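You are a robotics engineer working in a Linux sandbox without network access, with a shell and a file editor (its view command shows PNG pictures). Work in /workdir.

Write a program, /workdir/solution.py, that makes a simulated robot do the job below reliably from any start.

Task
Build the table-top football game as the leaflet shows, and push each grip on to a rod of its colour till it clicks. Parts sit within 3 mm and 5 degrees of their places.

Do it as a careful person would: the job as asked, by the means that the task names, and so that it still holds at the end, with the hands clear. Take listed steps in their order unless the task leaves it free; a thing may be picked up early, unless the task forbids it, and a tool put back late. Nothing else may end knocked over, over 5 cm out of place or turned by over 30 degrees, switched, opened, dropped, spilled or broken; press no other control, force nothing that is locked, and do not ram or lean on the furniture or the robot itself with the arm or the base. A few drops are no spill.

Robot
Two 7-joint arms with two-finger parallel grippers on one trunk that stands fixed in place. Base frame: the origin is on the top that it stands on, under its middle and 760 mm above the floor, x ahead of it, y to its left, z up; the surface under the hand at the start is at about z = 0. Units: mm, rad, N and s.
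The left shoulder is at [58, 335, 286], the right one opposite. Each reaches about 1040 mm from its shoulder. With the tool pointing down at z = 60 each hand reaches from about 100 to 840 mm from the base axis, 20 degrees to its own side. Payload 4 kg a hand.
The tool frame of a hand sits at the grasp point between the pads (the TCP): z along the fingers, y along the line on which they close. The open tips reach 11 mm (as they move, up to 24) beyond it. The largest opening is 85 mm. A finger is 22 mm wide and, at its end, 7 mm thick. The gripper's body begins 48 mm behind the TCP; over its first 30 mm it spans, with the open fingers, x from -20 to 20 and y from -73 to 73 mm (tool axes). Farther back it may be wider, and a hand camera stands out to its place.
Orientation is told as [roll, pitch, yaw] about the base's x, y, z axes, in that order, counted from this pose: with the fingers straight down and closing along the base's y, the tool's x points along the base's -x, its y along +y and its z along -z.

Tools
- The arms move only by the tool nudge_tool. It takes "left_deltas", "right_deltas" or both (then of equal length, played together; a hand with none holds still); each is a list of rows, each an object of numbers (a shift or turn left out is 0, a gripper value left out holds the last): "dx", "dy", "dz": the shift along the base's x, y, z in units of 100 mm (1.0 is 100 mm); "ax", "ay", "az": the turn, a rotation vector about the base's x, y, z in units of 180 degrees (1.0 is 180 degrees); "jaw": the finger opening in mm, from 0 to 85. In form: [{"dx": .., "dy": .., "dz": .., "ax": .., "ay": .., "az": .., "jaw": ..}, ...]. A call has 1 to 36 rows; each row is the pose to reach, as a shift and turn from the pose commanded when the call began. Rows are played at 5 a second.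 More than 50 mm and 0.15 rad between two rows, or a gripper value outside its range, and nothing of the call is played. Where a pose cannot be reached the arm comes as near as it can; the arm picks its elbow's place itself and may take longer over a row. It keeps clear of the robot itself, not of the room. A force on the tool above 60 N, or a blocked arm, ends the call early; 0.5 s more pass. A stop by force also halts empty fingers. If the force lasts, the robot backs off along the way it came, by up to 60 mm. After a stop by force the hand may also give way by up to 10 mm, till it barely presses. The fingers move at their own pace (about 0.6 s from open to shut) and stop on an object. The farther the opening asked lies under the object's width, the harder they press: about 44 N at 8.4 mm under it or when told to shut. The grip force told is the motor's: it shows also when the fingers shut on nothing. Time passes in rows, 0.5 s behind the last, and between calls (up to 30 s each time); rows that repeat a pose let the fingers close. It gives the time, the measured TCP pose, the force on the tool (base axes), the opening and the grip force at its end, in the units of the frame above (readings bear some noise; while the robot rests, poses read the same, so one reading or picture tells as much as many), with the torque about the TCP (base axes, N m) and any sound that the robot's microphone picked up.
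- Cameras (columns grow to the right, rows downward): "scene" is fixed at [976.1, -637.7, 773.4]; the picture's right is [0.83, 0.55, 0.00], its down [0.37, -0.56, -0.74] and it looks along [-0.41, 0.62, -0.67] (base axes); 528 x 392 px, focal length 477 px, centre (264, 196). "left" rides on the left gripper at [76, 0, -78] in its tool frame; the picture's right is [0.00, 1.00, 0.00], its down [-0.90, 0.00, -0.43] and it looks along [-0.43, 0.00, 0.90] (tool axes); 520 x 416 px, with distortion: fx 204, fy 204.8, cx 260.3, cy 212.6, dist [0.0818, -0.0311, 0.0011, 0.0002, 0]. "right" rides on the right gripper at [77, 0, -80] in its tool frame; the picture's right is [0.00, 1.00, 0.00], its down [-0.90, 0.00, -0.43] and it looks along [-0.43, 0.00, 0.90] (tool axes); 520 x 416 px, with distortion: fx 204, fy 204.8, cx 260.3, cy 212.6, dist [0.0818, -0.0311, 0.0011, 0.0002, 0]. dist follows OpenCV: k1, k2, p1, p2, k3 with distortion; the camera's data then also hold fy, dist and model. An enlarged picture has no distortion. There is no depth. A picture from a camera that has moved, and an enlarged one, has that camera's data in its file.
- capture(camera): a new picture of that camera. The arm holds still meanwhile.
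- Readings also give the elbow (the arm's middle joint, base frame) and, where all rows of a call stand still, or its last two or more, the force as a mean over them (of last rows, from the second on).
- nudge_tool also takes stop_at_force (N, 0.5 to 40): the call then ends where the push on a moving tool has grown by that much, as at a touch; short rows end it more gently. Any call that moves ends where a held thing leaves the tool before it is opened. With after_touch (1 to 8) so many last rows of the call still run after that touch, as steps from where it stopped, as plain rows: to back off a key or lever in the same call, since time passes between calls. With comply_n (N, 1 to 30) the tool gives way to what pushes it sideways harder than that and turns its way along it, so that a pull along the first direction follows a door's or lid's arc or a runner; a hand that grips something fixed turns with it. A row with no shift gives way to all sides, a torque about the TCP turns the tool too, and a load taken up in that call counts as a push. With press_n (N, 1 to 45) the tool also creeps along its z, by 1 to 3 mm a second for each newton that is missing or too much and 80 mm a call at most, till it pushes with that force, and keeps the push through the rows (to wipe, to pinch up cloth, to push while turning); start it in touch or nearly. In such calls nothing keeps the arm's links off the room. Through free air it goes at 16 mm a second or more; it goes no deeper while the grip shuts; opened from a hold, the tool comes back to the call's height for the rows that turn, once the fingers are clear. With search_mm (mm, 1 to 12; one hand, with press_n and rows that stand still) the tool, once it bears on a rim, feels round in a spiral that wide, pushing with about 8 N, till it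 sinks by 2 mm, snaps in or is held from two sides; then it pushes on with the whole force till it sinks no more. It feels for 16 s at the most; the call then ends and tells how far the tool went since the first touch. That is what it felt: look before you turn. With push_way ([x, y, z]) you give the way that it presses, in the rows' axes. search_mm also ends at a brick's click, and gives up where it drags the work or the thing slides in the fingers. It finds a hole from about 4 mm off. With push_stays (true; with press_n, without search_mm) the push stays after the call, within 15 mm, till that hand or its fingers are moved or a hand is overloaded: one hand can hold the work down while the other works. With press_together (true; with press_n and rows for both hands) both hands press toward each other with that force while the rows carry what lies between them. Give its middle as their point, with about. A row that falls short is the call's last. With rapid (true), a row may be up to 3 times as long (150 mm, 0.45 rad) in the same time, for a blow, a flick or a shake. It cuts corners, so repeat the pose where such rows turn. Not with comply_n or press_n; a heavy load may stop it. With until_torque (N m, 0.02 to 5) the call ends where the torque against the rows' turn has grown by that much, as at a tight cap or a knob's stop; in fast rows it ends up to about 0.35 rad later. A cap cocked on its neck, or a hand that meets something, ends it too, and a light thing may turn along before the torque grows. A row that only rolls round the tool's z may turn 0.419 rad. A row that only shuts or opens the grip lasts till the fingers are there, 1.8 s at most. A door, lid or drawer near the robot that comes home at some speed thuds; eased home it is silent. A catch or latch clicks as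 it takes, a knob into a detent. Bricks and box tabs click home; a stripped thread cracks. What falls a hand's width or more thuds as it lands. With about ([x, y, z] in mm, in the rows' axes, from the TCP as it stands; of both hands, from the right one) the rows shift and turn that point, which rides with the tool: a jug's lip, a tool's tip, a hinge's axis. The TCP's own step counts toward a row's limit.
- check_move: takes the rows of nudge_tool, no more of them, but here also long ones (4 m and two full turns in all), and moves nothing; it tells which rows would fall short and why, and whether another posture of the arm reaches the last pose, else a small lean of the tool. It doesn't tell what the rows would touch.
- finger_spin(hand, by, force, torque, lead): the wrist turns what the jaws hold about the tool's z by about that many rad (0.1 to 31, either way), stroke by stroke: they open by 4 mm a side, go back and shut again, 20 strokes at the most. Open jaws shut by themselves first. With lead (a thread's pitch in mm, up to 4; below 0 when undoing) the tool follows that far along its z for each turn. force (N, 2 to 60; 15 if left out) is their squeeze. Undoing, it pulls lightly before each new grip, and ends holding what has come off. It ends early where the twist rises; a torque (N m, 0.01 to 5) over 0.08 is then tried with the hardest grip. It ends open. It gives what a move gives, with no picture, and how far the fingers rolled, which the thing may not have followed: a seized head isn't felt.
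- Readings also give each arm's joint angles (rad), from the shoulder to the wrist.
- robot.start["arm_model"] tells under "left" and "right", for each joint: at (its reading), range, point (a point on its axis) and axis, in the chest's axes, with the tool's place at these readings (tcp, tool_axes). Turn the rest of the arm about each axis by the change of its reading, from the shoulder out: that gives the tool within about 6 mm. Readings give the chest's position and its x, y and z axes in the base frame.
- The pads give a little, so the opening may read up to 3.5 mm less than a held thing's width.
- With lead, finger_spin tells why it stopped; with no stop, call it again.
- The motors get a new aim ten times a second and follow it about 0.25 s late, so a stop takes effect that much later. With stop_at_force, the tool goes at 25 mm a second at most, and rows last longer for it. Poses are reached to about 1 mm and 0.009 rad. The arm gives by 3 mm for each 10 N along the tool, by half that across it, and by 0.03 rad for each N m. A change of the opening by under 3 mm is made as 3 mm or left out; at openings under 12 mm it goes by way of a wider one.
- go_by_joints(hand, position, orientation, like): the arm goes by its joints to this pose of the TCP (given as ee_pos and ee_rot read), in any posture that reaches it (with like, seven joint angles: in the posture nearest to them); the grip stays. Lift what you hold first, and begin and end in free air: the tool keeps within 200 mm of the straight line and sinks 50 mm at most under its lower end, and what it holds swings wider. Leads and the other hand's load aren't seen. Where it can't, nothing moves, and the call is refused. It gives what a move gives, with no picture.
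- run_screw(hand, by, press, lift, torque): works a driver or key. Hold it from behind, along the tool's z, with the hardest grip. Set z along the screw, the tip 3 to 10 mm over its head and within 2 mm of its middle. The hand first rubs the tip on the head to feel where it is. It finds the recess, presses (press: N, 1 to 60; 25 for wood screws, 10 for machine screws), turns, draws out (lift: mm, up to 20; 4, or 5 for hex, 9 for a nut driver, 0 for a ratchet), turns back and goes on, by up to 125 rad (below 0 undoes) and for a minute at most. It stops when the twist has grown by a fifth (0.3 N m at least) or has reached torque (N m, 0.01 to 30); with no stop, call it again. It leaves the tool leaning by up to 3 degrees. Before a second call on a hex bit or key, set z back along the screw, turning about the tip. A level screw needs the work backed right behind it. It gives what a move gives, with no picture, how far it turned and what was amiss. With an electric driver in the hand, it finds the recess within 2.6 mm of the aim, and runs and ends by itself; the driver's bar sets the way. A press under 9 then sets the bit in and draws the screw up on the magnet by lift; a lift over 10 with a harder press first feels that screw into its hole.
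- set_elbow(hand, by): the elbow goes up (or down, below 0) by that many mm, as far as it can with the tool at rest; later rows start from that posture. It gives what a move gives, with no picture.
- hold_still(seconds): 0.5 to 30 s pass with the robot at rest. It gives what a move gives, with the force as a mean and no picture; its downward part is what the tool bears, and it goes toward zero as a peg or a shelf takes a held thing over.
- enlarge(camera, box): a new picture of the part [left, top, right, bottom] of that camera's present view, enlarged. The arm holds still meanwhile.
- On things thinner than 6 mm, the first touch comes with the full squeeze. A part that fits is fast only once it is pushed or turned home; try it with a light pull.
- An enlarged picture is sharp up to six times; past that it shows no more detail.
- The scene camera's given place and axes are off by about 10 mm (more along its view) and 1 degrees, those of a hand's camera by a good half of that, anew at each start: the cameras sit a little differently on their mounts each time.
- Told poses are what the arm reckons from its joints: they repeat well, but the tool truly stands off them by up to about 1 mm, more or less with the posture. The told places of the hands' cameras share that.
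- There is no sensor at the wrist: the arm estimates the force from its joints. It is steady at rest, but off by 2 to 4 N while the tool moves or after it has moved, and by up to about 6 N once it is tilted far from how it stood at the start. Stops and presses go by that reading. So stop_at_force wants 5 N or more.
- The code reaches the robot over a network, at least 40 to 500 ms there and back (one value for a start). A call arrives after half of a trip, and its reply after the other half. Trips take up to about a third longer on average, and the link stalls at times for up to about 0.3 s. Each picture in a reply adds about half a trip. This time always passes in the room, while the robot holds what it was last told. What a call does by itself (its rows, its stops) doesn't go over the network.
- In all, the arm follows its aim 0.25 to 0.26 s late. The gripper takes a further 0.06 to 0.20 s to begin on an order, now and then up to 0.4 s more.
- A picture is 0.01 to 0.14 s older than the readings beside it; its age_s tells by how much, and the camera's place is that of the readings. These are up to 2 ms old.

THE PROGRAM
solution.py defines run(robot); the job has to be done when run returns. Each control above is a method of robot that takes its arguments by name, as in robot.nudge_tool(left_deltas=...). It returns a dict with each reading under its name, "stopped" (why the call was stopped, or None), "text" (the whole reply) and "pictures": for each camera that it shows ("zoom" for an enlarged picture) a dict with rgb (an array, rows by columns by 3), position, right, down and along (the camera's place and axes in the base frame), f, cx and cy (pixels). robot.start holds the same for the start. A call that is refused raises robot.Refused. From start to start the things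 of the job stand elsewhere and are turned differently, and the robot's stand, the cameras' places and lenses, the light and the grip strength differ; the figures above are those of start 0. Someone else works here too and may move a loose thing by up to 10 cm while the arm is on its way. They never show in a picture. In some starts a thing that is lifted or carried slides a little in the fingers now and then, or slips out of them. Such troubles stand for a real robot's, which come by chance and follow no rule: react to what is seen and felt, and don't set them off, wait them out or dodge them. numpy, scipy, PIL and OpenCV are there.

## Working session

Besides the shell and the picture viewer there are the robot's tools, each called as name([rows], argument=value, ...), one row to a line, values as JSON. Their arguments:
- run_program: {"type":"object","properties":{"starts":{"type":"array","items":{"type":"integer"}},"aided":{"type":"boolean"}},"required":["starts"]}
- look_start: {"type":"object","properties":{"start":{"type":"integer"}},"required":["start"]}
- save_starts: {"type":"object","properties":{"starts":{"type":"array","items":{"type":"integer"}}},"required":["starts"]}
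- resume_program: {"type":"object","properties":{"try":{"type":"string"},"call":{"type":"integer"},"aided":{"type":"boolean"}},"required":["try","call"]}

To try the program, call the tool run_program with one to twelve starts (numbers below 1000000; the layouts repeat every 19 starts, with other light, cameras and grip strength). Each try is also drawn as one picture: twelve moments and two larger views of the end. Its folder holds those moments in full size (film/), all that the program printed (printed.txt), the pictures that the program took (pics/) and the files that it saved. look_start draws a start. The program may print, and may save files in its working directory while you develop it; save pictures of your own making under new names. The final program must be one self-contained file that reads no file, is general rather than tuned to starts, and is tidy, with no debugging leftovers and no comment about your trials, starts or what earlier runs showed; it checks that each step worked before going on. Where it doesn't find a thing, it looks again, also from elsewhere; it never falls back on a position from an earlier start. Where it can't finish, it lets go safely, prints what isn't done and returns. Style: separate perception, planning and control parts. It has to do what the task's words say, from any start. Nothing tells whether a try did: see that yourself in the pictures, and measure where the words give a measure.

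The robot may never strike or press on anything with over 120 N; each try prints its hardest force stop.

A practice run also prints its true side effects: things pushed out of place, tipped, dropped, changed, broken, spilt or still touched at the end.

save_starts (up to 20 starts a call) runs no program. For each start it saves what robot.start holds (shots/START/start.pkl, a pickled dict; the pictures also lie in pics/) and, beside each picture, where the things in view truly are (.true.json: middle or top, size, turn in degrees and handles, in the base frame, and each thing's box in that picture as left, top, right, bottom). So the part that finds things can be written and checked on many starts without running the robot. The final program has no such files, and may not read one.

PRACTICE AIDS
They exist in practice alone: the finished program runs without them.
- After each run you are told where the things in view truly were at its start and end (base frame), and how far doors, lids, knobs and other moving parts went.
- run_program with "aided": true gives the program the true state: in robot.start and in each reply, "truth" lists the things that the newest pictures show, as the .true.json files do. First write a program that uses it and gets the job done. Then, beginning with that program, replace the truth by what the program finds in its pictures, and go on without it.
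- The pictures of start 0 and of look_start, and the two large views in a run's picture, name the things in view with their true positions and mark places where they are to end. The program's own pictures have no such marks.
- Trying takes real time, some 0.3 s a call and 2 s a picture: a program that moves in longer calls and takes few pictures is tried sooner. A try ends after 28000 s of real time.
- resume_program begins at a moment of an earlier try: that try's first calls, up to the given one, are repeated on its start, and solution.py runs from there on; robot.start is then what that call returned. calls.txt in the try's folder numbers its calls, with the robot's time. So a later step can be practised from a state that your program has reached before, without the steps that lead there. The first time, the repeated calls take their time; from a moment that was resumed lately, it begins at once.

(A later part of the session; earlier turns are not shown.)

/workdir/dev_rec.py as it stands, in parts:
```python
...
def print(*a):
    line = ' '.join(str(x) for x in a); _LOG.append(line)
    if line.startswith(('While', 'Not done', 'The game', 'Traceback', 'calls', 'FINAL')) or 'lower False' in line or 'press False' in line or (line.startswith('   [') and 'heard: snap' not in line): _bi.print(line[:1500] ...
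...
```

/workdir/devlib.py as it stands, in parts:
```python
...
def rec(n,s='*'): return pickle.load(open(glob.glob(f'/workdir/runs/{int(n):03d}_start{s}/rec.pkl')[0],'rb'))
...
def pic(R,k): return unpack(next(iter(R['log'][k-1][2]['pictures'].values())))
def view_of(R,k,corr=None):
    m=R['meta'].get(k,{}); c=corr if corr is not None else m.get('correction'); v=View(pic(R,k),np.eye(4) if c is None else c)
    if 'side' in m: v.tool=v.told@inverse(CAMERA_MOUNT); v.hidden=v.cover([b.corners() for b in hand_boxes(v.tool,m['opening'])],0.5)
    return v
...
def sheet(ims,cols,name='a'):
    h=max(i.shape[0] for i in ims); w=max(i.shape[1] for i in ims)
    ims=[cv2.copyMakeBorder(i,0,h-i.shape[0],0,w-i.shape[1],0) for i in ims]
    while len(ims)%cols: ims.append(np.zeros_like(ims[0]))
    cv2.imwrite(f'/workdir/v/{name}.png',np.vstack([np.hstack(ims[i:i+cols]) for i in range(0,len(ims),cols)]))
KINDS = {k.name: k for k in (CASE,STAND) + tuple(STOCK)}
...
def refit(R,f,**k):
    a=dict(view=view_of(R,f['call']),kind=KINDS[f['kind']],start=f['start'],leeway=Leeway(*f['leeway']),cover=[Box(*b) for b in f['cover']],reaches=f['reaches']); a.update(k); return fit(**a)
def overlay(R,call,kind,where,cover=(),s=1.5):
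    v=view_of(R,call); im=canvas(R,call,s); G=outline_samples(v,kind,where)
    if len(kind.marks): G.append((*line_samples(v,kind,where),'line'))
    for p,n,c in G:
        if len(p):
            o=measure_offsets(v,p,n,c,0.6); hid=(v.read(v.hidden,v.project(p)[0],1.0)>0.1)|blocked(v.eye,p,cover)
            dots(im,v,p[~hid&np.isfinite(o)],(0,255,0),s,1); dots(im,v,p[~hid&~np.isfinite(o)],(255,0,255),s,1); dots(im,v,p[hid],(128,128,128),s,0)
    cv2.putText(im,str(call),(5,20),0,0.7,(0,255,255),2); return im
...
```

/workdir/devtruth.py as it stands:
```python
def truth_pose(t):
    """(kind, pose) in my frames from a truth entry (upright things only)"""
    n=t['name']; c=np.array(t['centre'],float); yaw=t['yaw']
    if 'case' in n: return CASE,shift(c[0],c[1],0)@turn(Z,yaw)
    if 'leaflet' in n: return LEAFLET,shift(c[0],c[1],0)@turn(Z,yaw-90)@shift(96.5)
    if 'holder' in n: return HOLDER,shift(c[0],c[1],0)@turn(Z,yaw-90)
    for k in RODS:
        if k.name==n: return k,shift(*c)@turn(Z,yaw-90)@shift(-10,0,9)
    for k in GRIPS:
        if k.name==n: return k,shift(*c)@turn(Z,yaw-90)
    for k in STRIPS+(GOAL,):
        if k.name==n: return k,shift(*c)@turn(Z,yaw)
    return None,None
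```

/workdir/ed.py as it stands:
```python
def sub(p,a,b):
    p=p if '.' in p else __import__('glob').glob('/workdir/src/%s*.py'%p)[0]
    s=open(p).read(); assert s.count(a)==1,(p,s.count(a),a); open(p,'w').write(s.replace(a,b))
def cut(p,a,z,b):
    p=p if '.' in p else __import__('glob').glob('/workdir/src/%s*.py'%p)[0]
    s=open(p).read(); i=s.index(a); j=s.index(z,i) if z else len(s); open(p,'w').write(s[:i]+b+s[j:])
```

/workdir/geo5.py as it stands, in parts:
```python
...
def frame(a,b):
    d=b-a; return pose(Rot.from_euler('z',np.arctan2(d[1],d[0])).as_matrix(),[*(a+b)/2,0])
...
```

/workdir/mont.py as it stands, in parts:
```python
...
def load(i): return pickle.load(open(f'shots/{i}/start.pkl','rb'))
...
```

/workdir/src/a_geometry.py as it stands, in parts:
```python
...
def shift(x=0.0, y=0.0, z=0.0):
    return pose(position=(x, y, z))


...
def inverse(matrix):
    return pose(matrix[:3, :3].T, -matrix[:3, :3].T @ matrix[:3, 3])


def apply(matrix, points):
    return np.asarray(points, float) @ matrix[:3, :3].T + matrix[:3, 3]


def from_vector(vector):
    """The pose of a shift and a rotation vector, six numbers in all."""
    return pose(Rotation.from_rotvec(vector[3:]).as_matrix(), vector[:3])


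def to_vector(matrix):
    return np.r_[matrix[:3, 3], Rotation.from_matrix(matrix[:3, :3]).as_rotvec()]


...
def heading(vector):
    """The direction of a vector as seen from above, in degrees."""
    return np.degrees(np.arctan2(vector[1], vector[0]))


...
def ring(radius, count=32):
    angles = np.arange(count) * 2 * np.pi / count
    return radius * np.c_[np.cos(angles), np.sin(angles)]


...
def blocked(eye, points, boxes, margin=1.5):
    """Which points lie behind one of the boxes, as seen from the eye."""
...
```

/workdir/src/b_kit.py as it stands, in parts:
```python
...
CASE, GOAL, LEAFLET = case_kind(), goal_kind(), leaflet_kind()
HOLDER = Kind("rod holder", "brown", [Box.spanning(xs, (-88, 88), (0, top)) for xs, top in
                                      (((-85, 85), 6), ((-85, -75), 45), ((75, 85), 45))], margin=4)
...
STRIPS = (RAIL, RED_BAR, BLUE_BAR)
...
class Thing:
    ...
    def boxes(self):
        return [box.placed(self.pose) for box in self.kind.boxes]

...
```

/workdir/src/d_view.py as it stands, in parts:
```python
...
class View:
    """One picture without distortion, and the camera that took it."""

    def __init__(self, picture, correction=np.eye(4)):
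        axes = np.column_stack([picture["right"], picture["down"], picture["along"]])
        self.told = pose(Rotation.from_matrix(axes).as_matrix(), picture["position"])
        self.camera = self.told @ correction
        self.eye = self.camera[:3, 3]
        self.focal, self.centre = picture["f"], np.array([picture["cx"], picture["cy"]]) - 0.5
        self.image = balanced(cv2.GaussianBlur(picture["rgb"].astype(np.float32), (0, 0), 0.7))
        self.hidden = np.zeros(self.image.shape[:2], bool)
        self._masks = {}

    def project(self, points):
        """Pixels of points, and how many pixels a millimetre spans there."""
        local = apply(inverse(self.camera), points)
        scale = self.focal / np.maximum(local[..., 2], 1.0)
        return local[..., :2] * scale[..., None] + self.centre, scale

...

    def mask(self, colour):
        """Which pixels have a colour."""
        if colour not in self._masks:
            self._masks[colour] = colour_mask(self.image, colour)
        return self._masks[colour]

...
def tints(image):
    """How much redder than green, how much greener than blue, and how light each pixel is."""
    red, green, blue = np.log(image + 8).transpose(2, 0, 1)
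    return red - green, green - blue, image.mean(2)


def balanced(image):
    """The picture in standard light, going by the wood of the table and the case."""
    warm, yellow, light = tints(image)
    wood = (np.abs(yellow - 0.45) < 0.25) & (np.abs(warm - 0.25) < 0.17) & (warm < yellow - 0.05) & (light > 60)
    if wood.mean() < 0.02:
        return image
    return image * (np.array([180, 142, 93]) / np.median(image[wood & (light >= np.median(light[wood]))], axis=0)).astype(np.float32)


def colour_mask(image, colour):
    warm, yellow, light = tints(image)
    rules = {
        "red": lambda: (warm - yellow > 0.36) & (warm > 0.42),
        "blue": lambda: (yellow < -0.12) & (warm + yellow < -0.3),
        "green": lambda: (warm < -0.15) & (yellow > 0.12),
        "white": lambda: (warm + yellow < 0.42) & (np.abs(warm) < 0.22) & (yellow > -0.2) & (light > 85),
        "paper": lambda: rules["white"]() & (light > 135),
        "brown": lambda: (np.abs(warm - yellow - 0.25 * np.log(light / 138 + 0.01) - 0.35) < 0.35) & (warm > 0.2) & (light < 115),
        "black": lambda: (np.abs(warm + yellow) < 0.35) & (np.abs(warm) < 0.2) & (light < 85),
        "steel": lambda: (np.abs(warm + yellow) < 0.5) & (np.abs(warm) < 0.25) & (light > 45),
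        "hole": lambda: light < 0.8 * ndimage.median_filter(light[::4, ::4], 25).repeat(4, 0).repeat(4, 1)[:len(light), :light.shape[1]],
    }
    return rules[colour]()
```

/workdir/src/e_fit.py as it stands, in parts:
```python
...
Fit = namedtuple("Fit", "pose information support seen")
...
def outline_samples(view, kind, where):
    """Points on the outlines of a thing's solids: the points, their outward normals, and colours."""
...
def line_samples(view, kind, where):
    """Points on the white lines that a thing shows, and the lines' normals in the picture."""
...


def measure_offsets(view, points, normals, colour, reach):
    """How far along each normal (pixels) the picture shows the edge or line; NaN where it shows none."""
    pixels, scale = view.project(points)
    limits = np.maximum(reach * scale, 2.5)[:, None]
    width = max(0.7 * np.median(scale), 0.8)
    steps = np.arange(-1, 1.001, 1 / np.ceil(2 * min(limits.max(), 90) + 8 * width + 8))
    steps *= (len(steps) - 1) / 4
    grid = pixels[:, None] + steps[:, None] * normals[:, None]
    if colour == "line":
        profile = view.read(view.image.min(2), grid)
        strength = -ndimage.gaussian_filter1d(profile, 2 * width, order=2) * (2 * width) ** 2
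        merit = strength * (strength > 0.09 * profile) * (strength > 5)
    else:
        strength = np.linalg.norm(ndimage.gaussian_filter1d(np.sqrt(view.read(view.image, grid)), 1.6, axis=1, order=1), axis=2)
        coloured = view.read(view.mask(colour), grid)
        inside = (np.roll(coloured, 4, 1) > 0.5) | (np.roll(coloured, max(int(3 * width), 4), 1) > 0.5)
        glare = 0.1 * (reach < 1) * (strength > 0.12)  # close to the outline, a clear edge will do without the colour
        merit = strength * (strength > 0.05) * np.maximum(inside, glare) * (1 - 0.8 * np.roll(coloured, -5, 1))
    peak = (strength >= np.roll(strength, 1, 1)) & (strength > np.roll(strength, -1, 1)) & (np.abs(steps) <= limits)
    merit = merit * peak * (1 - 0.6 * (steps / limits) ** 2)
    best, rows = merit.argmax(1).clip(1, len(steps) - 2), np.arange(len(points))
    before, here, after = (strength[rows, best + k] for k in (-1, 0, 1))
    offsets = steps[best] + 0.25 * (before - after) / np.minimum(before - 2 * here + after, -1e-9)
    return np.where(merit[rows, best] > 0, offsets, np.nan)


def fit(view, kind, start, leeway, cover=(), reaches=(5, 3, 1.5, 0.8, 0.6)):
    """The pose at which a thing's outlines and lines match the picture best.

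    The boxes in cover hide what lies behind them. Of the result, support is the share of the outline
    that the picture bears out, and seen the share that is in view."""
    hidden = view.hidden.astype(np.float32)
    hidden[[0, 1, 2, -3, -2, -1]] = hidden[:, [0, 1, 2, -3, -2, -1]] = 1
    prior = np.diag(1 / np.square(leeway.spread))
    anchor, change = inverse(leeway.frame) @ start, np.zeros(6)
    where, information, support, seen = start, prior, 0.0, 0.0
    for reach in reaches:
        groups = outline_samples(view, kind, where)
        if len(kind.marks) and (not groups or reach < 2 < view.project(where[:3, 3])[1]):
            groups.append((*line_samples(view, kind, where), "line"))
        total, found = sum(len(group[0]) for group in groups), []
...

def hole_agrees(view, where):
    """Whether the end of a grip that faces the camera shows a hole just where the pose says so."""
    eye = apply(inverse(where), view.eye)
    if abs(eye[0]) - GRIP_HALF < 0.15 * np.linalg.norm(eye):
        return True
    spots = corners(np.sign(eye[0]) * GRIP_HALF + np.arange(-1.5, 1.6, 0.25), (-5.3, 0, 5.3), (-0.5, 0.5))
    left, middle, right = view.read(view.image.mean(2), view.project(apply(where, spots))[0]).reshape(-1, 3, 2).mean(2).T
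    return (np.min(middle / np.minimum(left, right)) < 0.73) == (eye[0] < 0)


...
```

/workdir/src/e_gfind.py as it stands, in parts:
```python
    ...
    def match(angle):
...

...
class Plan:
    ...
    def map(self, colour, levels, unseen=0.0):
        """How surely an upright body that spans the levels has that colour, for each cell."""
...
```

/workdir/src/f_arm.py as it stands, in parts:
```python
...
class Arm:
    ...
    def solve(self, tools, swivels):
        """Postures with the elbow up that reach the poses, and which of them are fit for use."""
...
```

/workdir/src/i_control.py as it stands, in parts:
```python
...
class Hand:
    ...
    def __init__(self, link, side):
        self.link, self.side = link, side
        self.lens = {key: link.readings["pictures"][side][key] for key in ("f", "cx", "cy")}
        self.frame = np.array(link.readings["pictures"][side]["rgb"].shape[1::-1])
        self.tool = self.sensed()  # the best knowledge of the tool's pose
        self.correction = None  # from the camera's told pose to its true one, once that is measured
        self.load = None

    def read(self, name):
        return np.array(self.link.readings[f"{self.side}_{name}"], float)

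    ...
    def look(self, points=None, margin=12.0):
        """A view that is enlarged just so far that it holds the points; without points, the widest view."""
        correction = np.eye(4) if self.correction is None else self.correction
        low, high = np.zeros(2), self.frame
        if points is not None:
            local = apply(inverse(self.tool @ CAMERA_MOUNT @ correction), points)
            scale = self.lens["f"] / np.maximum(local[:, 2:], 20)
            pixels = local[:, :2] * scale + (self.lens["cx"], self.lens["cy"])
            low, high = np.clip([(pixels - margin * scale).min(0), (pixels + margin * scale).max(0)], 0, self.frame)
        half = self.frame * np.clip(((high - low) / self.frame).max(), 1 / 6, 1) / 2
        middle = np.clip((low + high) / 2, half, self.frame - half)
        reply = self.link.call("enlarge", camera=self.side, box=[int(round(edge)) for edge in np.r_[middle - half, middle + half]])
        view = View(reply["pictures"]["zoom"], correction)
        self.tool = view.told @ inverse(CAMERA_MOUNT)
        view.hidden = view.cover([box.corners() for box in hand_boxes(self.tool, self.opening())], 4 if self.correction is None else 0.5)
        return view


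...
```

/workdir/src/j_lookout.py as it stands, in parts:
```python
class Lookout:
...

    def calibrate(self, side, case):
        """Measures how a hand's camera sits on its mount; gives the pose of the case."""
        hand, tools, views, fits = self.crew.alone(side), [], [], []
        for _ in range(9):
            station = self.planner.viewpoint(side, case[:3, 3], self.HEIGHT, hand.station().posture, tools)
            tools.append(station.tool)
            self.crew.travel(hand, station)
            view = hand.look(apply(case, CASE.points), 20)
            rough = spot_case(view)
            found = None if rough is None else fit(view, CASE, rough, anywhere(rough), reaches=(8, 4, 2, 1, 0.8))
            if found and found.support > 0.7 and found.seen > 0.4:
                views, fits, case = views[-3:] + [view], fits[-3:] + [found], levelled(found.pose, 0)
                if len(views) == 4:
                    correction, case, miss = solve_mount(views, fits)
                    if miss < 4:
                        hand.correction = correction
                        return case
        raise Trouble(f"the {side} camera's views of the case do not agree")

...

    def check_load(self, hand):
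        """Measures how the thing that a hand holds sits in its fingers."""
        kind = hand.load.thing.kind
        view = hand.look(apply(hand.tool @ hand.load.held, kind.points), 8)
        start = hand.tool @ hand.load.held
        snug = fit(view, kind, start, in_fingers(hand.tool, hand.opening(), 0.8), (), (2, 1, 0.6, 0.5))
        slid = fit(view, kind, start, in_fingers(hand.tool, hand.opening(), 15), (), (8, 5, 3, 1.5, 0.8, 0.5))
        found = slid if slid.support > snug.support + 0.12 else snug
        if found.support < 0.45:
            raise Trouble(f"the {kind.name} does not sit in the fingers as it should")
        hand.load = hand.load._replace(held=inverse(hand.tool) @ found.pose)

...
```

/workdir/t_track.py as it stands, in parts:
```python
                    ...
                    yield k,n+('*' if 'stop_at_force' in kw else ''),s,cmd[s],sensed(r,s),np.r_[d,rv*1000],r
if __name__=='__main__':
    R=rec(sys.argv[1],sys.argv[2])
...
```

```bash
cd /workdir && rm -rf bak/src_c && cp -r src bak/src_c && python3 - <<'E'
from ed import *
sub('d_view','''    def __init__(self, picture, correction=np.eye(4)):
''','''    def __init__(self, picture, correction=np.eye(4), gains=None):
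''')
sub('d_view','''        self.image = balanced(cv2.GaussianBlur(picture["rgb"].astype(np.float32), (0, 0), 0.7))
''','''        image = cv2.GaussianBlur(picture["rgb"].astype(np.float32), (0, 0), 0.7)
        self.gains = white_balance(image) if gains is None else gains
        self.image = image * self.gains
''')
cut('d_view','def balanced(image):','def colour_mask','''def white_balance(image):
    """The gains that bring a wide picture to standard light, going by the wood of the table and the case."""
    warm, yellow, light = tints(image)
    wood = (np.abs(yellow - 0.45) < 0.25) & (np.abs(warm - 0.25) < 0.17) & (warm < yellow - 0.05) & (light > 60)
    if wood.mean() < 0.02:
        return np.ones(3, np.float32)
    return np.float32([180, 142, 93]) / np.median(image[wood & (light >= np.median(light[wood]))], axis=0)


''')
cut('e_fit','def measure_offsets','def hole_agrees','''def measure_offsets(view, points, normals, colour, reach):
    """How far along each normal (pixels) the picture shows the edge or line, and how like the right one it is (0 to 1)."""
    pixels, scale = view.project(points)
    limits = np.maximum(reach * scale, 2.5)[:, None]
    width = max(0.7 * np.median(scale), 0.8)
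    steps = np.arange(-1, 1.001, 1 / np.ceil(2 * min(limits.max(), 90) + 8 * width + 8))
    steps *= (len(steps) - 1) / 4
    grid = pixels[:, None] + steps[:, None] * normals[:, None]
    if colour == "line":
        profile = view.read(view.image.min(2), grid)
        strength = -ndimage.gaussian_filter1d(profile, 2 * width, order=2) * (2 * width) ** 2
        likeness = 1.0 * (strength > 0.09 * profile) * (strength > 5)
    else:
        strength = np.linalg.norm(ndimage.gaussian_filter1d(np.sqrt(view.read(view.image, grid)), 1.6, axis=1, order=1), axis=2)
        coloured = view.read(view.mask(colour), grid)
        inside = (np.roll(coloured, 4, 1) > 0.5) | (np.roll(coloured, max(int(3 * width), 4), 1) > 0.5)
        glare = 0.1 * (reach < 1) * (strength > 0.12)  # close to the outline, a clear edge will do without the colour
        likeness = (strength > 0.05) * np.maximum(inside, glare) * (1 - 0.8 * np.roll(coloured, -5, 1))
    peak = (strength >= np.roll(strength, 1, 1)) & (strength > np.roll(strength, -1, 1)) & (np.abs(steps) <= limits)
    merit = strength * likeness * peak * (1 - 0.6 * (steps / limits) ** 2)
    best, rows = merit.argmax(1).clip(1, len(steps) - 2), np.arange(len(points))
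    before, here, after = (strength[rows, best + k] for k in (-1, 0, 1))
    offsets = steps[best] + 0.25 * (before - after) / np.minimum(before - 2 * here + after, -1e-9)
    return np.where(merit[rows, best] > 0, (offsets, likeness[rows, best]), 0.0)


class Match:
    """The edges and lines that one view shows close to where a thing's would be."""

    def __init__(self, view, kind, where, cover, reach):
        groups = outline_samples(view, kind, where)
        if len(kind.marks) and (not groups or reach < 2 < view.project(where[:3, 3])[1]):
            groups.append((*line_samples(view, kind, where), "line"))
        found = [(np.zeros((0, 3)), np.zeros((0, 2)), [], [], np.zeros(0, str))]
        for points, normals, colour in groups:
            shown = view.shows(points, cover)
            if shown.any():
                points, normals = points[shown], normals[shown]
                found.append((points, normals, *measure_offsets(view, points, normals, colour, reach), np.full(len(points), colour)))
        points, self.normals, offsets, self.likeness, colours = (np.concatenate(column) for column in zip(*found))
        self.view, self.local, self.seen = view, apply(inverse(where), points), len(points) / sum(len(group[0]) for group in groups + [[[0]]])
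        self.aims = view.project(points)[0] + offsets[:, None] * self.normals
        self.errors = np.select([colours == "line", colours == "steel"], [0.06, 0.3], 0.15)
        # Neighbouring points err alike, so that many of them count for a few only.
        valid, on_line = self.likeness > 0, colours == "line"
        self.shares = valid * np.where(on_line, 80 / max(np.sum(valid & on_line), 80), 16 / max(np.sum(valid & ~on_line), 32))

    def misses(self, where):
        """For a pose: the points, how far each is from what was found for it (mm), and the pixels in a mm there."""
        points = apply(where, self.local)
        pixels, scale = self.view.project(points)
        return points, ((self.aims - pixels) * self.normals).sum(1) / scale, scale

    def equations(self, where, frame, tolerance):
        """The normal equations for a shift and a turn in a frame's axes, with little weight on wide misses."""
        points, misses, scale = self.misses(where)
        depthwise = -(self.normals * (self.view.project(points)[0] - self.view.centre)).sum(1) / self.view.focal
        slopes = np.c_[self.normals, depthwise] @ self.view.camera[:3, :3].T @ frame[:3, :3]
        slopes = np.c_[slopes, np.cross(apply(inverse(frame), points), slopes)]
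        doubts = (misses / np.maximum(np.maximum(tolerance, 2 * self.errors), 0.5 / scale)) ** 2
        weights = self.shares / ((0.3 / scale) ** 2 + self.errors ** 2) / (1 + doubts) ** 2
        return slopes.T @ (slopes * weights[:, None]), slopes.T @ (weights * misses)

    def tally(self, where):
        """For each way that an edge may run, how many points there are and how many of them are borne out."""
        _, misses, scale = self.misses(where)
        close = np.abs(misses) < np.maximum(np.maximum(0.4, 2 * self.errors), 1 / scale)
        ways = np.square(self.normals @ ring(1, 24)[:12].T) ** 2
        return ways.sum(0), (close * self.likeness ** 0.2) @ ways


def fit(views, kind, start, leeway, cover=(), reaches=(5, 3, 1.5, 0.8, 0.6)):
    """The pose at which a thing's outlines and lines match some views best.

    The boxes in cover hide what lies behind them. Of the result, seen is the share of the outline that
    is in view. Support is the share of that which is borne out, with much weight on the edges of
    the direction that does worst: so a bar that is misplaced along its length has little."""
    prior = np.diag(1 / np.square(leeway.spread))
    anchor, change, where = inverse(leeway.frame) @ start, np.zeros(6), start
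    for reach in reaches:
        matches = [Match(view, kind, where, cover, reach) for view in views]
        seen = max(match.seen for match in matches)
        if sum(np.count_nonzero(match.likeness) for match in matches) < 8:
            return Fit(where, prior, 0.0, seen)
        for tolerance in reach * np.array([1.0, 0.6, 0.4, 0.3]):
            pivot = leeway.frame @ shift(*change[:3])
            information, pull = map(sum, zip((prior, -prior @ change), *(match.equations(where, pivot, tolerance) for match in matches)))
            step = np.linalg.solve(information, pull)
            change = np.r_[change[:3] + step[:3], (Rotation.from_rotvec(step[3:]) * Rotation.from_rotvec(change[3:])).as_rotvec()]
            where = leeway.frame @ from_vector(change) @ anchor
    counts, borne = np.array([match.tally(where) for match in matches]).transpose(1, 0, 2)
    worst = ((borne + 0.5) / (counts + 1)).min(1)
    return Fit(where, information, (borne.sum() / counts.sum() + np.average(worst, weights=counts.sum(1))) / 2, seen)


''')
sub('d_view','''    def mask(self, colour):''','''    def shows(self, points, cover=()):
        """Which points are in the picture, and neither behind the hand nor behind one of some boxes."""
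        columns, rows = np.clip(self.project(points)[0].round(), 0, np.array(self.hidden.shape[::-1]) - 1).astype(int).T
        inside = (np.minimum(columns, rows) > 3) & (columns < self.hidden.shape[1] - 4) & (rows < len(self.hidden) - 4)
        return inside & ~self.hidden[rows, columns] & ~blocked(self.eye, points, cover)

    def mask(self, colour):''')
E
grep -n "fit(" src/*.py | grep -v "def \|best_fit(" ; cat t_refit.py t_stock.py; ls runs/*/rec.pkl
```

```text
src/e_gfind.py:108:                found = fit(view, kind, guess, on_table(guess), self.cover, reaches)
src/j_lookout.py:48:            found = None if rough is None else fit(view, CASE, rough, anywhere(rough), reaches=(8, 4, 2, 1, 0.8))
src/j_lookout.py:89:            found = fit(view, CASE, rough, on_table(rough), boxes_of(self.table.besides(case)), (8, 4, 2, 1, 0.8))
src/j_lookout.py:105:        found = fit(hand.look(apply(case.pose, CASE.marks)), CASE, case.pose, near(case.pose), self.cover(case))
src/j_lookout.py:116:        found = fit(view, thing.kind, before, on_table(before), self.cover(thing))
src/j_lookout.py:118:            turned = fit(view, thing.kind, before @ turn(Z, 180), on_table(before), self.cover(thing))
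src/j_lookout.py:132:        snug = fit(view, kind, start, in_fingers(hand.tool, hand.opening(), 0.8), (), (2, 1, 0.6, 0.5))
src/j_lookout.py:133:        slid = fit(view, kind, start, in_fingers(hand.tool, hand.opening(), 15), (), (8, 5, 3, 1.5, 0.8, 0.5))
src/j_lookout.py:144:        found = fit(view, rod.kind, start, in_notches(start), self.cover(rod))
src/j_lookout.py:154:        found = fit(hand.look(part.points(), 8), part.kind, part.pose, leeway, self.cover(part))
exec(open('devlib.py').read())
n,s=sys.argv[1].split(':'); R=rec(n,s)
for f in R['fits']:
    if len(sys.argv)>2 and not any(a in f['kind']+f['who'] for a in sys.argv[2:]): continue
    g=refit(R,f); k=KINDS[f['kind']]; x=''
    if k in GRIPS: v=view_of(R,f['call']); e=g.pose@turn(Z,180*(apply(inverse(g.pose),v.camera[:3,3])[0]>0)); x='hole %.2f'%hole_contrast(v,e)
    print(f['call'],f['who'],f['kind'],'%.2f->%.2f'%(f['support'],g.support),(to_vector(inverse(f['start'])@g.pose)*[1,1,1,57.3,57.3,57.3]).round(1),terr(k,g.pose,R['log'][f['call']-1][2].get('truth',[])),x)
exec(open('devlib.py').read())
bf=Plan.best_fit; S=[]
def best_fit(p,kind,g,r):
    f=bf(p,kind,g,r); S.append((kind,f)); return f
Plan.best_fit=best_fit
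for a in sys.argv[1:]:
    n,s,*only=a.split(':'); R=rec(n,s)
    for i,(k,V,known,least,T) in enumerate(stocks(R)):
        if only and str(i) not in only[0].split(','): continue
        S.clear(); t0=time.time(); L=take_stock(V,known,least)
        def off(kind,p): return min([np.linalg.norm(truth_pose(t)[1][:2,3]-p[:2,3]) for t in T if truth_pose(t)[0] is kind],default=99)
        true=sorted((round(float(f.support),2),kd.name) for kd,f in S if off(kd,f.pose)<6 and any(np.allclose(t.pose[:3,3],f.pose[:3,3]) for t in L))[:2]
        false=sorted(((round(float(f.support),2),kd.name) for kd,f in S if off(kd,f.pose)>=12),reverse=True)[:2]
        print(a,k,len(V),'low',true,'false',false,'BAD',[t.kind.name+terr(t.kind,t.pose,T) for t in L if off(t.kind,t.pose)>4.5],'MISSING',[kd.name for kd,c in STOCK.items() if sum(t.kind is kd for t in L+known)<c],'%.0fs'%(time.time()-t0),flush=True)
runs/009_start4/rec.pkl
runs/009_start6/rec.pkl
runs/010_start13/rec.pkl
runs/010_start4/rec.pkl
runs/010_start7/rec.pkl
runs/012_start0/rec.pkl
runs/013_start0/rec.pkl
runs/014_start0/rec.pkl
runs/015_start0/rec.pkl
runs/016_start0/rec.pkl
runs/017_start0/rec.pkl
runs/018_start0/rec.pkl
runs/019_start1/rec.pkl
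runs/019_start2/rec.pkl
runs/019_start3/rec.pkl
runs/019_start5/rec.pkl
runs/020_start1/rec.pkl
runs/020_start12/rec.pkl
runs/020_start6/rec.pkl
runs/020_start8/rec.pkl
runs/021_start11/rec.pkl
runs/021_start12/rec.pkl
runs/021_start13/rec.pkl
runs/021_start15/rec.pkl
runs/021_start16/rec.pkl
runs/021_start4/rec.pkl
runs/021_start5/rec.pkl
runs/021_start8/rec.pkl
```

```bash
cd /workdir && python3 - <<'E'
from ed import *
import re
sub('e_fit','''        self.view, self.local, self.seen = view, apply(inverse(where), points), len(points) / sum(len(group[0]) for group in groups + [[[0]]])
''','''        self.view, self.local = view, apply(inverse(where), points)
        self.seen = len(points) / max(sum(len(group[0]) for group in groups), 1)
''')
sub('e_gfind','fit(view, kind, guess, on_table','fit([view], kind, guess, on_table')
p='src/j_lookout.py'; s=open(p).read()
s=s.replace('fit(view,','fit([view],').replace('fit(hand.look(apply(case.pose, CASE.marks)),','fit([hand.look(apply(case.pose, CASE.marks))],').replace('fit(hand.look(part.points(), 8),','fit([hand.look(part.points(), 8)],')
s=s.replace('''                        hand.correction = correction
''','''                        hand.correction, hand.gains = correction, np.median([view.gains for view in views], 0)
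''')
open(p,'w').write(s)
sub('i_control','''        self.load = None

    def read''','''        self.gains = None  # the camera's white balance, once that is measured
        self.load = None

    def read''')
sub('i_control','View(reply["pictures"]["zoom"], correction)','View(reply["pictures"]["zoom"], correction, self.gains)')
sub('devlib.py','''v=View(pic(R,k),np.eye(4) if c is None else c)''','''v=View(pic(R,k),np.eye(4) if c is None else c,gains_of(R,m['side']) if 'side' in m and m.get('tag')!='calibrate' else None)''')
sub('devlib.py','''def view_of(''','''def gains_of(R,side):
    if ('g',side) not in R: R['g',side]=np.median([View(pic(R,k)).gains for k,m in R['meta'].items() if isinstance(k,int) and m['tag']=='calibrate' and m['side']==side],0)
    return R['g',side]
def view_of(''')
sub('devlib.py',"a=dict(view=view_of(R,f['call'])","a=dict(views=[view_of(R,c) for c in f.get('calls',[f['call']])]")
sub('devlib.py',"o=measure_offsets(v,p,n,c,0.6); hid","o,q=measure_offsets(v,p,n,c,0.6); o[q==0]=np.nan; hid")
E
cat > t_all.py <<'E'
exec(open('devlib.py').read())
# refit every stored fit; write a table
import multiprocessing as mp
def terrv(kind,p,truth):
    c=[(t,truth_pose(t)[1]) for t in truth if truth_pose(t)[0] is kind]
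    if not c: return None
    e,t=min(c,key=lambda t:np.linalg.norm(t[1][:3,3]-p[:3,3])); d=inverse(t)@p; a=heading(d[:3,0])
    if kind in STRIPS+(HOLDER,): a=(a+90)%180-90
    return np.r_[d[:3,3],a,0 if e['tilt'] in (0,90) else min(e['tilt'],abs(90-e['tilt']))]
def job(d):
    R=pickle.load(open(d,'rb')); out=[]
    for f in R['fits']:
        if f['who']=='calibrate': continue
        g=refit(R,f); k=KINDS[f['kind']]; T=R['log'][f['call']-1][2].get('truth',[])
        out.append(dict(run=d[5:-8],call=f['call'],who=f['who']+('W' if f['reaches'][0]==8 and f['who']=='check_load' else ''),kind=f['kind'],old=f['support'],new=g.support,seen=g.seen,eold=terrv(k,f['pose'],T),enew=terrv(k,g.pose,T)))
    return out
if __name__=='__main__':
    with mp.Pool(2) as P: A=sum(P.map(job,sorted(d for d in glob.glob('runs/*/rec.pkl') if int(d[5:8])>=int(sys.argv[1])),1),[])
    pickle.dump(A,open('v/all.pkl','wb'))
    grp=lambda k:'rod' if 'rod' in k else 'grip' if 'grip' in k else 'bar' if 'bar' in k else k
    for key in sorted({(a['who'],grp(a['kind'])) for a in A}):
        L=[a for a in A if (a['who'],grp(a['kind']))==key and a['enew'] is not None and abs(a['enew'][3])<90]
        bad=lambda e:np.abs(e[:3]).max()>4 or abs(e[3])>3
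        G=[a for a in L if not bad(a['enew'])]; B=[a for a in L if bad(a['enew'])]
        print(key,len(L),'old bad',sum(bad(a['eold']) for a in L),'good: pct',np.percentile([a['new'] for a in G],[0,5,50]),'low',[(a['run'][1:].replace('_start',':'),a['call']) for a in sorted(G,key=lambda a:a['new'])[:2]],'BAD',[(a['run'][1:].replace('_start',':'),a['call'],round(float(a['new']),2)) for a in sorted(B,key=lambda a:-a['new'])[:5]])
E
time OMP_NUM_THREADS=1 python3 t_all.py 19
```

```text
('check_case', 'case') 230 old bad 2 good: pct [0.   0.   0.99] low [('19:1', 64), ('19:1', 99)] BAD [('21:15', 245, 0.18), ('20:12', 273, 0.08)]
('check_fitted', 'bar') 6 old bad 0 good: pct [0.59 0.61 0.69] low [('19:2', 223), ('19:5', 181)] BAD []
('check_fitted', 'goal') 7 old bad 0 good: pct [0.65 0.66 0.85] low [('19:1', 55), ('19:3', 105)] BAD []
('check_fitted', 'rod') 12 old bad 0 good: pct [0.69 0.7  0.75] low [('19:5', 82), ('19:5', 110)] BAD []
('check_fitted', 'side rail') 6 old bad 0 good: pct [0.66 0.7  0.81] low [('19:5', 139), ('19:2', 195)] BAD []
('check_load', 'bar') 35 old bad 1 good: pct [0.61 0.7  0.82] low [('21:8', 310), ('21:16', 236)] BAD [('21:15', 257, 0.25)]
('check_load', 'goal') 53 old bad 0 good: pct [0.42 0.54 0.69] low [('21:4', 256), ('21:5', 85)] BAD []
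('check_load', 'grip') 95 old bad 0 good: pct [0.55 0.81 0.91] low [('20:12', 275), ('21:5', 219)] BAD []
('check_load', 'rod') 57 old bad 1 good: pct [0.6  0.62 0.72] low [('19:2', 159), ('19:3', 237)] BAD [('21:11', 128, 0.5)]
('check_load', 'side rail') 33 old bad 5 good: pct [0.53 0.56 0.67] low [('19:2', 174), ('21:11', 176)] BAD [('21:12', 159, 0.24), ('21:12', 171, 0.23), ('21:15', 203, 0.21), ('21:12', 168, 0.13), ('21:12', 166, 0.11)]
('check_loadW', 'bar') 35 old bad 0 good: pct [0.71 0.71 0.81] low [('20:6', 186), ('21:5', 204)] BAD []
('check_loadW', 'goal') 53 old bad 10 good: pct [0.27 0.43 0.68] low [('19:1', 48), ('20:1', 66)] BAD [('21:8', 113, 0.33), ('21:8', 104, 0.32), ('21:8', 97, 0.29), ('20:8', 157, 0.28), ('19:3', 149, 0.27)]
('check_loadW', 'grip') 95 old bad 5 good: pct [0.37 0.83 0.91] low [('21:5', 219), ('21:12', 423)] BAD [('21:5', 320, 0.8), ('20:12', 275, 0.54), ('21:5', 327, 0.34)]
('check_loadW', 'rod') 57 old bad 1 good: pct [0.59 0.61 0.73] low [('21:5', 100), ('19:2', 117)] BAD [('19:5', 89, 0.66)]
('check_loadW', 'side rail') 33 old bad 15 good: pct [0.59 0.6  0.68] low [('21:5', 174), ('21:8', 239)] BAD [('19:5', 132, 0.69), ('21:5', 159, 0.67), ('21:12', 221, 0.56), ('20:12', 180, 0.52), ('20:12', 142, 0.52)]
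('check_loose', 'bar') 33 old bad 0 good: pct [0.62 0.66 0.84] low [('21:16', 183), ('20:12', 203)] BAD []
('check_loose', 'goal') 46 old bad 0 good: pct [0.64 0.75 0.87] low [('21:16', 59), ('20:6', 41)] BAD []
('check_loose', 'grip') 103 old bad 0 good: pct [0.74 0.81 0.9 ] low [('20:12', 243), ('20:6', 301)] BAD []
('check_loose', 'rod') 56 old bad 0 good: pct [0.64 0.68 0.77] low [('21:13', 138), ('21:12', 123)] BAD []
('check_loose', 'side rail') 32 old bad 2 good: pct [0.45 0.56 0.68] low [('21:16', 150), ('21:15', 48)] BAD [('21:15', 196, 0.28), ('20:12', 150, 0.0)]
('check_rod', 'rod') 178 old bad 7 good: pct [0.34 0.59 0.74] low [('21:8', 479), ('21:16', 439)] BAD [('21:5', 483, 0.28), ('21:5', 446, 0.24), ('21:5', 409, 0.21), ('21:5', 520, 0.2), ('20:12', 347, 0.05)]
('refind_case', 'case') 66 old bad 0 good: pct [0.84 0.87 0.99] low [('21:4', 149), ('21:4', 265)] BAD []
('sits', 'bar') 20 old bad 1 good: pct [0.46 0.61 0.8 ] low [('20:6', 192), ('21:12', 257)] BAD [('21:15', 347, 0.52)]
('sits', 'goal') 23 old bad 0 good: pct [0.66 0.71 0.85] low [('20:1', 56), ('20:6', 55)] BAD []
('sits', 'rod') 44 old bad 0 good: pct [0.67 0.7  0.76] low [('21:11', 134), ('21:12', 150)] BAD []
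('sits', 'side rail') 21 old bad 1 good: pct [0.61 0.63 0.8 ] low [('21:11', 182), ('20:12', 186)] BAD [('21:15', 209, 0.45)]
real	1m35.724s
user	3m0.031s
sys	0m1.853s
```

```bash
cd /workdir && python3 - <<'E'
exec(open('devlib.py').read())
A=pickle.load(open('v/all.pkl','rb')); ims=[]
for r,c in (('019_start5',132),('021_start5',159),('021_start12',221),('021_start11',128),('019_start5',89),('021_start5',320)):
    for a in A:
        if a['run']==r and a['call']==c: print(r,c,a['who'],a['kind'],'%.2f'%a['new'],a['enew'])
    R=rec(r[:3],r[9:]); f=[f for f in R['fits'] if f['call']==c][1]; g=refit(R,f); print('    ',to_vector(inverse(f['start'])@g.pose)*[1,1,1,57,57,57]); ims.append(overlay(R,c,KINDS[f['kind']],g.pose,s=1))
sheet(ims,3)
E
```

```text
019_start5 132 check_load side rail 0.56 [-0.21 -0.59  0.73  0.08  0.  ]
019_start5 132 check_loadW side rail 0.69 [ 0.33 -2.99 17.82  1.03  0.  ]
     [-1.01  1.61 17.73 -0.14 -6.68  0.82]
021_start5 159 check_load side rail 0.63 [-0.19 -0.18  0.67  0.28  0.  ]
021_start5 159 check_loadW side rail 0.67 [-0.05 -1.97 13.7   0.96  0.  ]
     [-0.35  1.35 13.36 -0.1  -4.86  0.8 ]
021_start12 221 check_load side rail 0.63 [ 0.7  -0.89 -0.62 -0.05  1.  ]
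021_start12 221 check_loadW side rail 0.56 [ 1.17 -1.13 15.79  0.07  1.  ]
     [-0.28 -0.64 17.4   0.05  6.86  0.17]
021_start11 128 check_load blue attack rod 0.50 [-0.32 -1.92  5.18 -0.51  1.  ]
021_start11 128 check_loadW blue attack rod 0.71 [ 0.47 -1.86 -0.28 -0.54  1.  ]
     [ 0.11 -0.23 -5.9  -0.03  0.81 -0.19]
019_start5 89 check_load red attack rod 0.74 [ 0.53  0.31 -0.77  0.06  0.  ]
019_start5 89 check_loadW red attack rod 0.66 [ 0.3   0.41 -4.16 -0.03  0.  ]
     [-0.37  0.07 -3.07  0.09 -2.43 -0.02]
021_start5 320 check_load blue grip 0.75 [-1.09 -1.04  0.68 -0.34  0.  ]
021_start5 320 check_loadW blue grip 0.80 [-8.52 -0.86 14.19  0.26  0.  ]
     [ -7.96   0.07  13.5   -0.47 -56.39   0.29]
```

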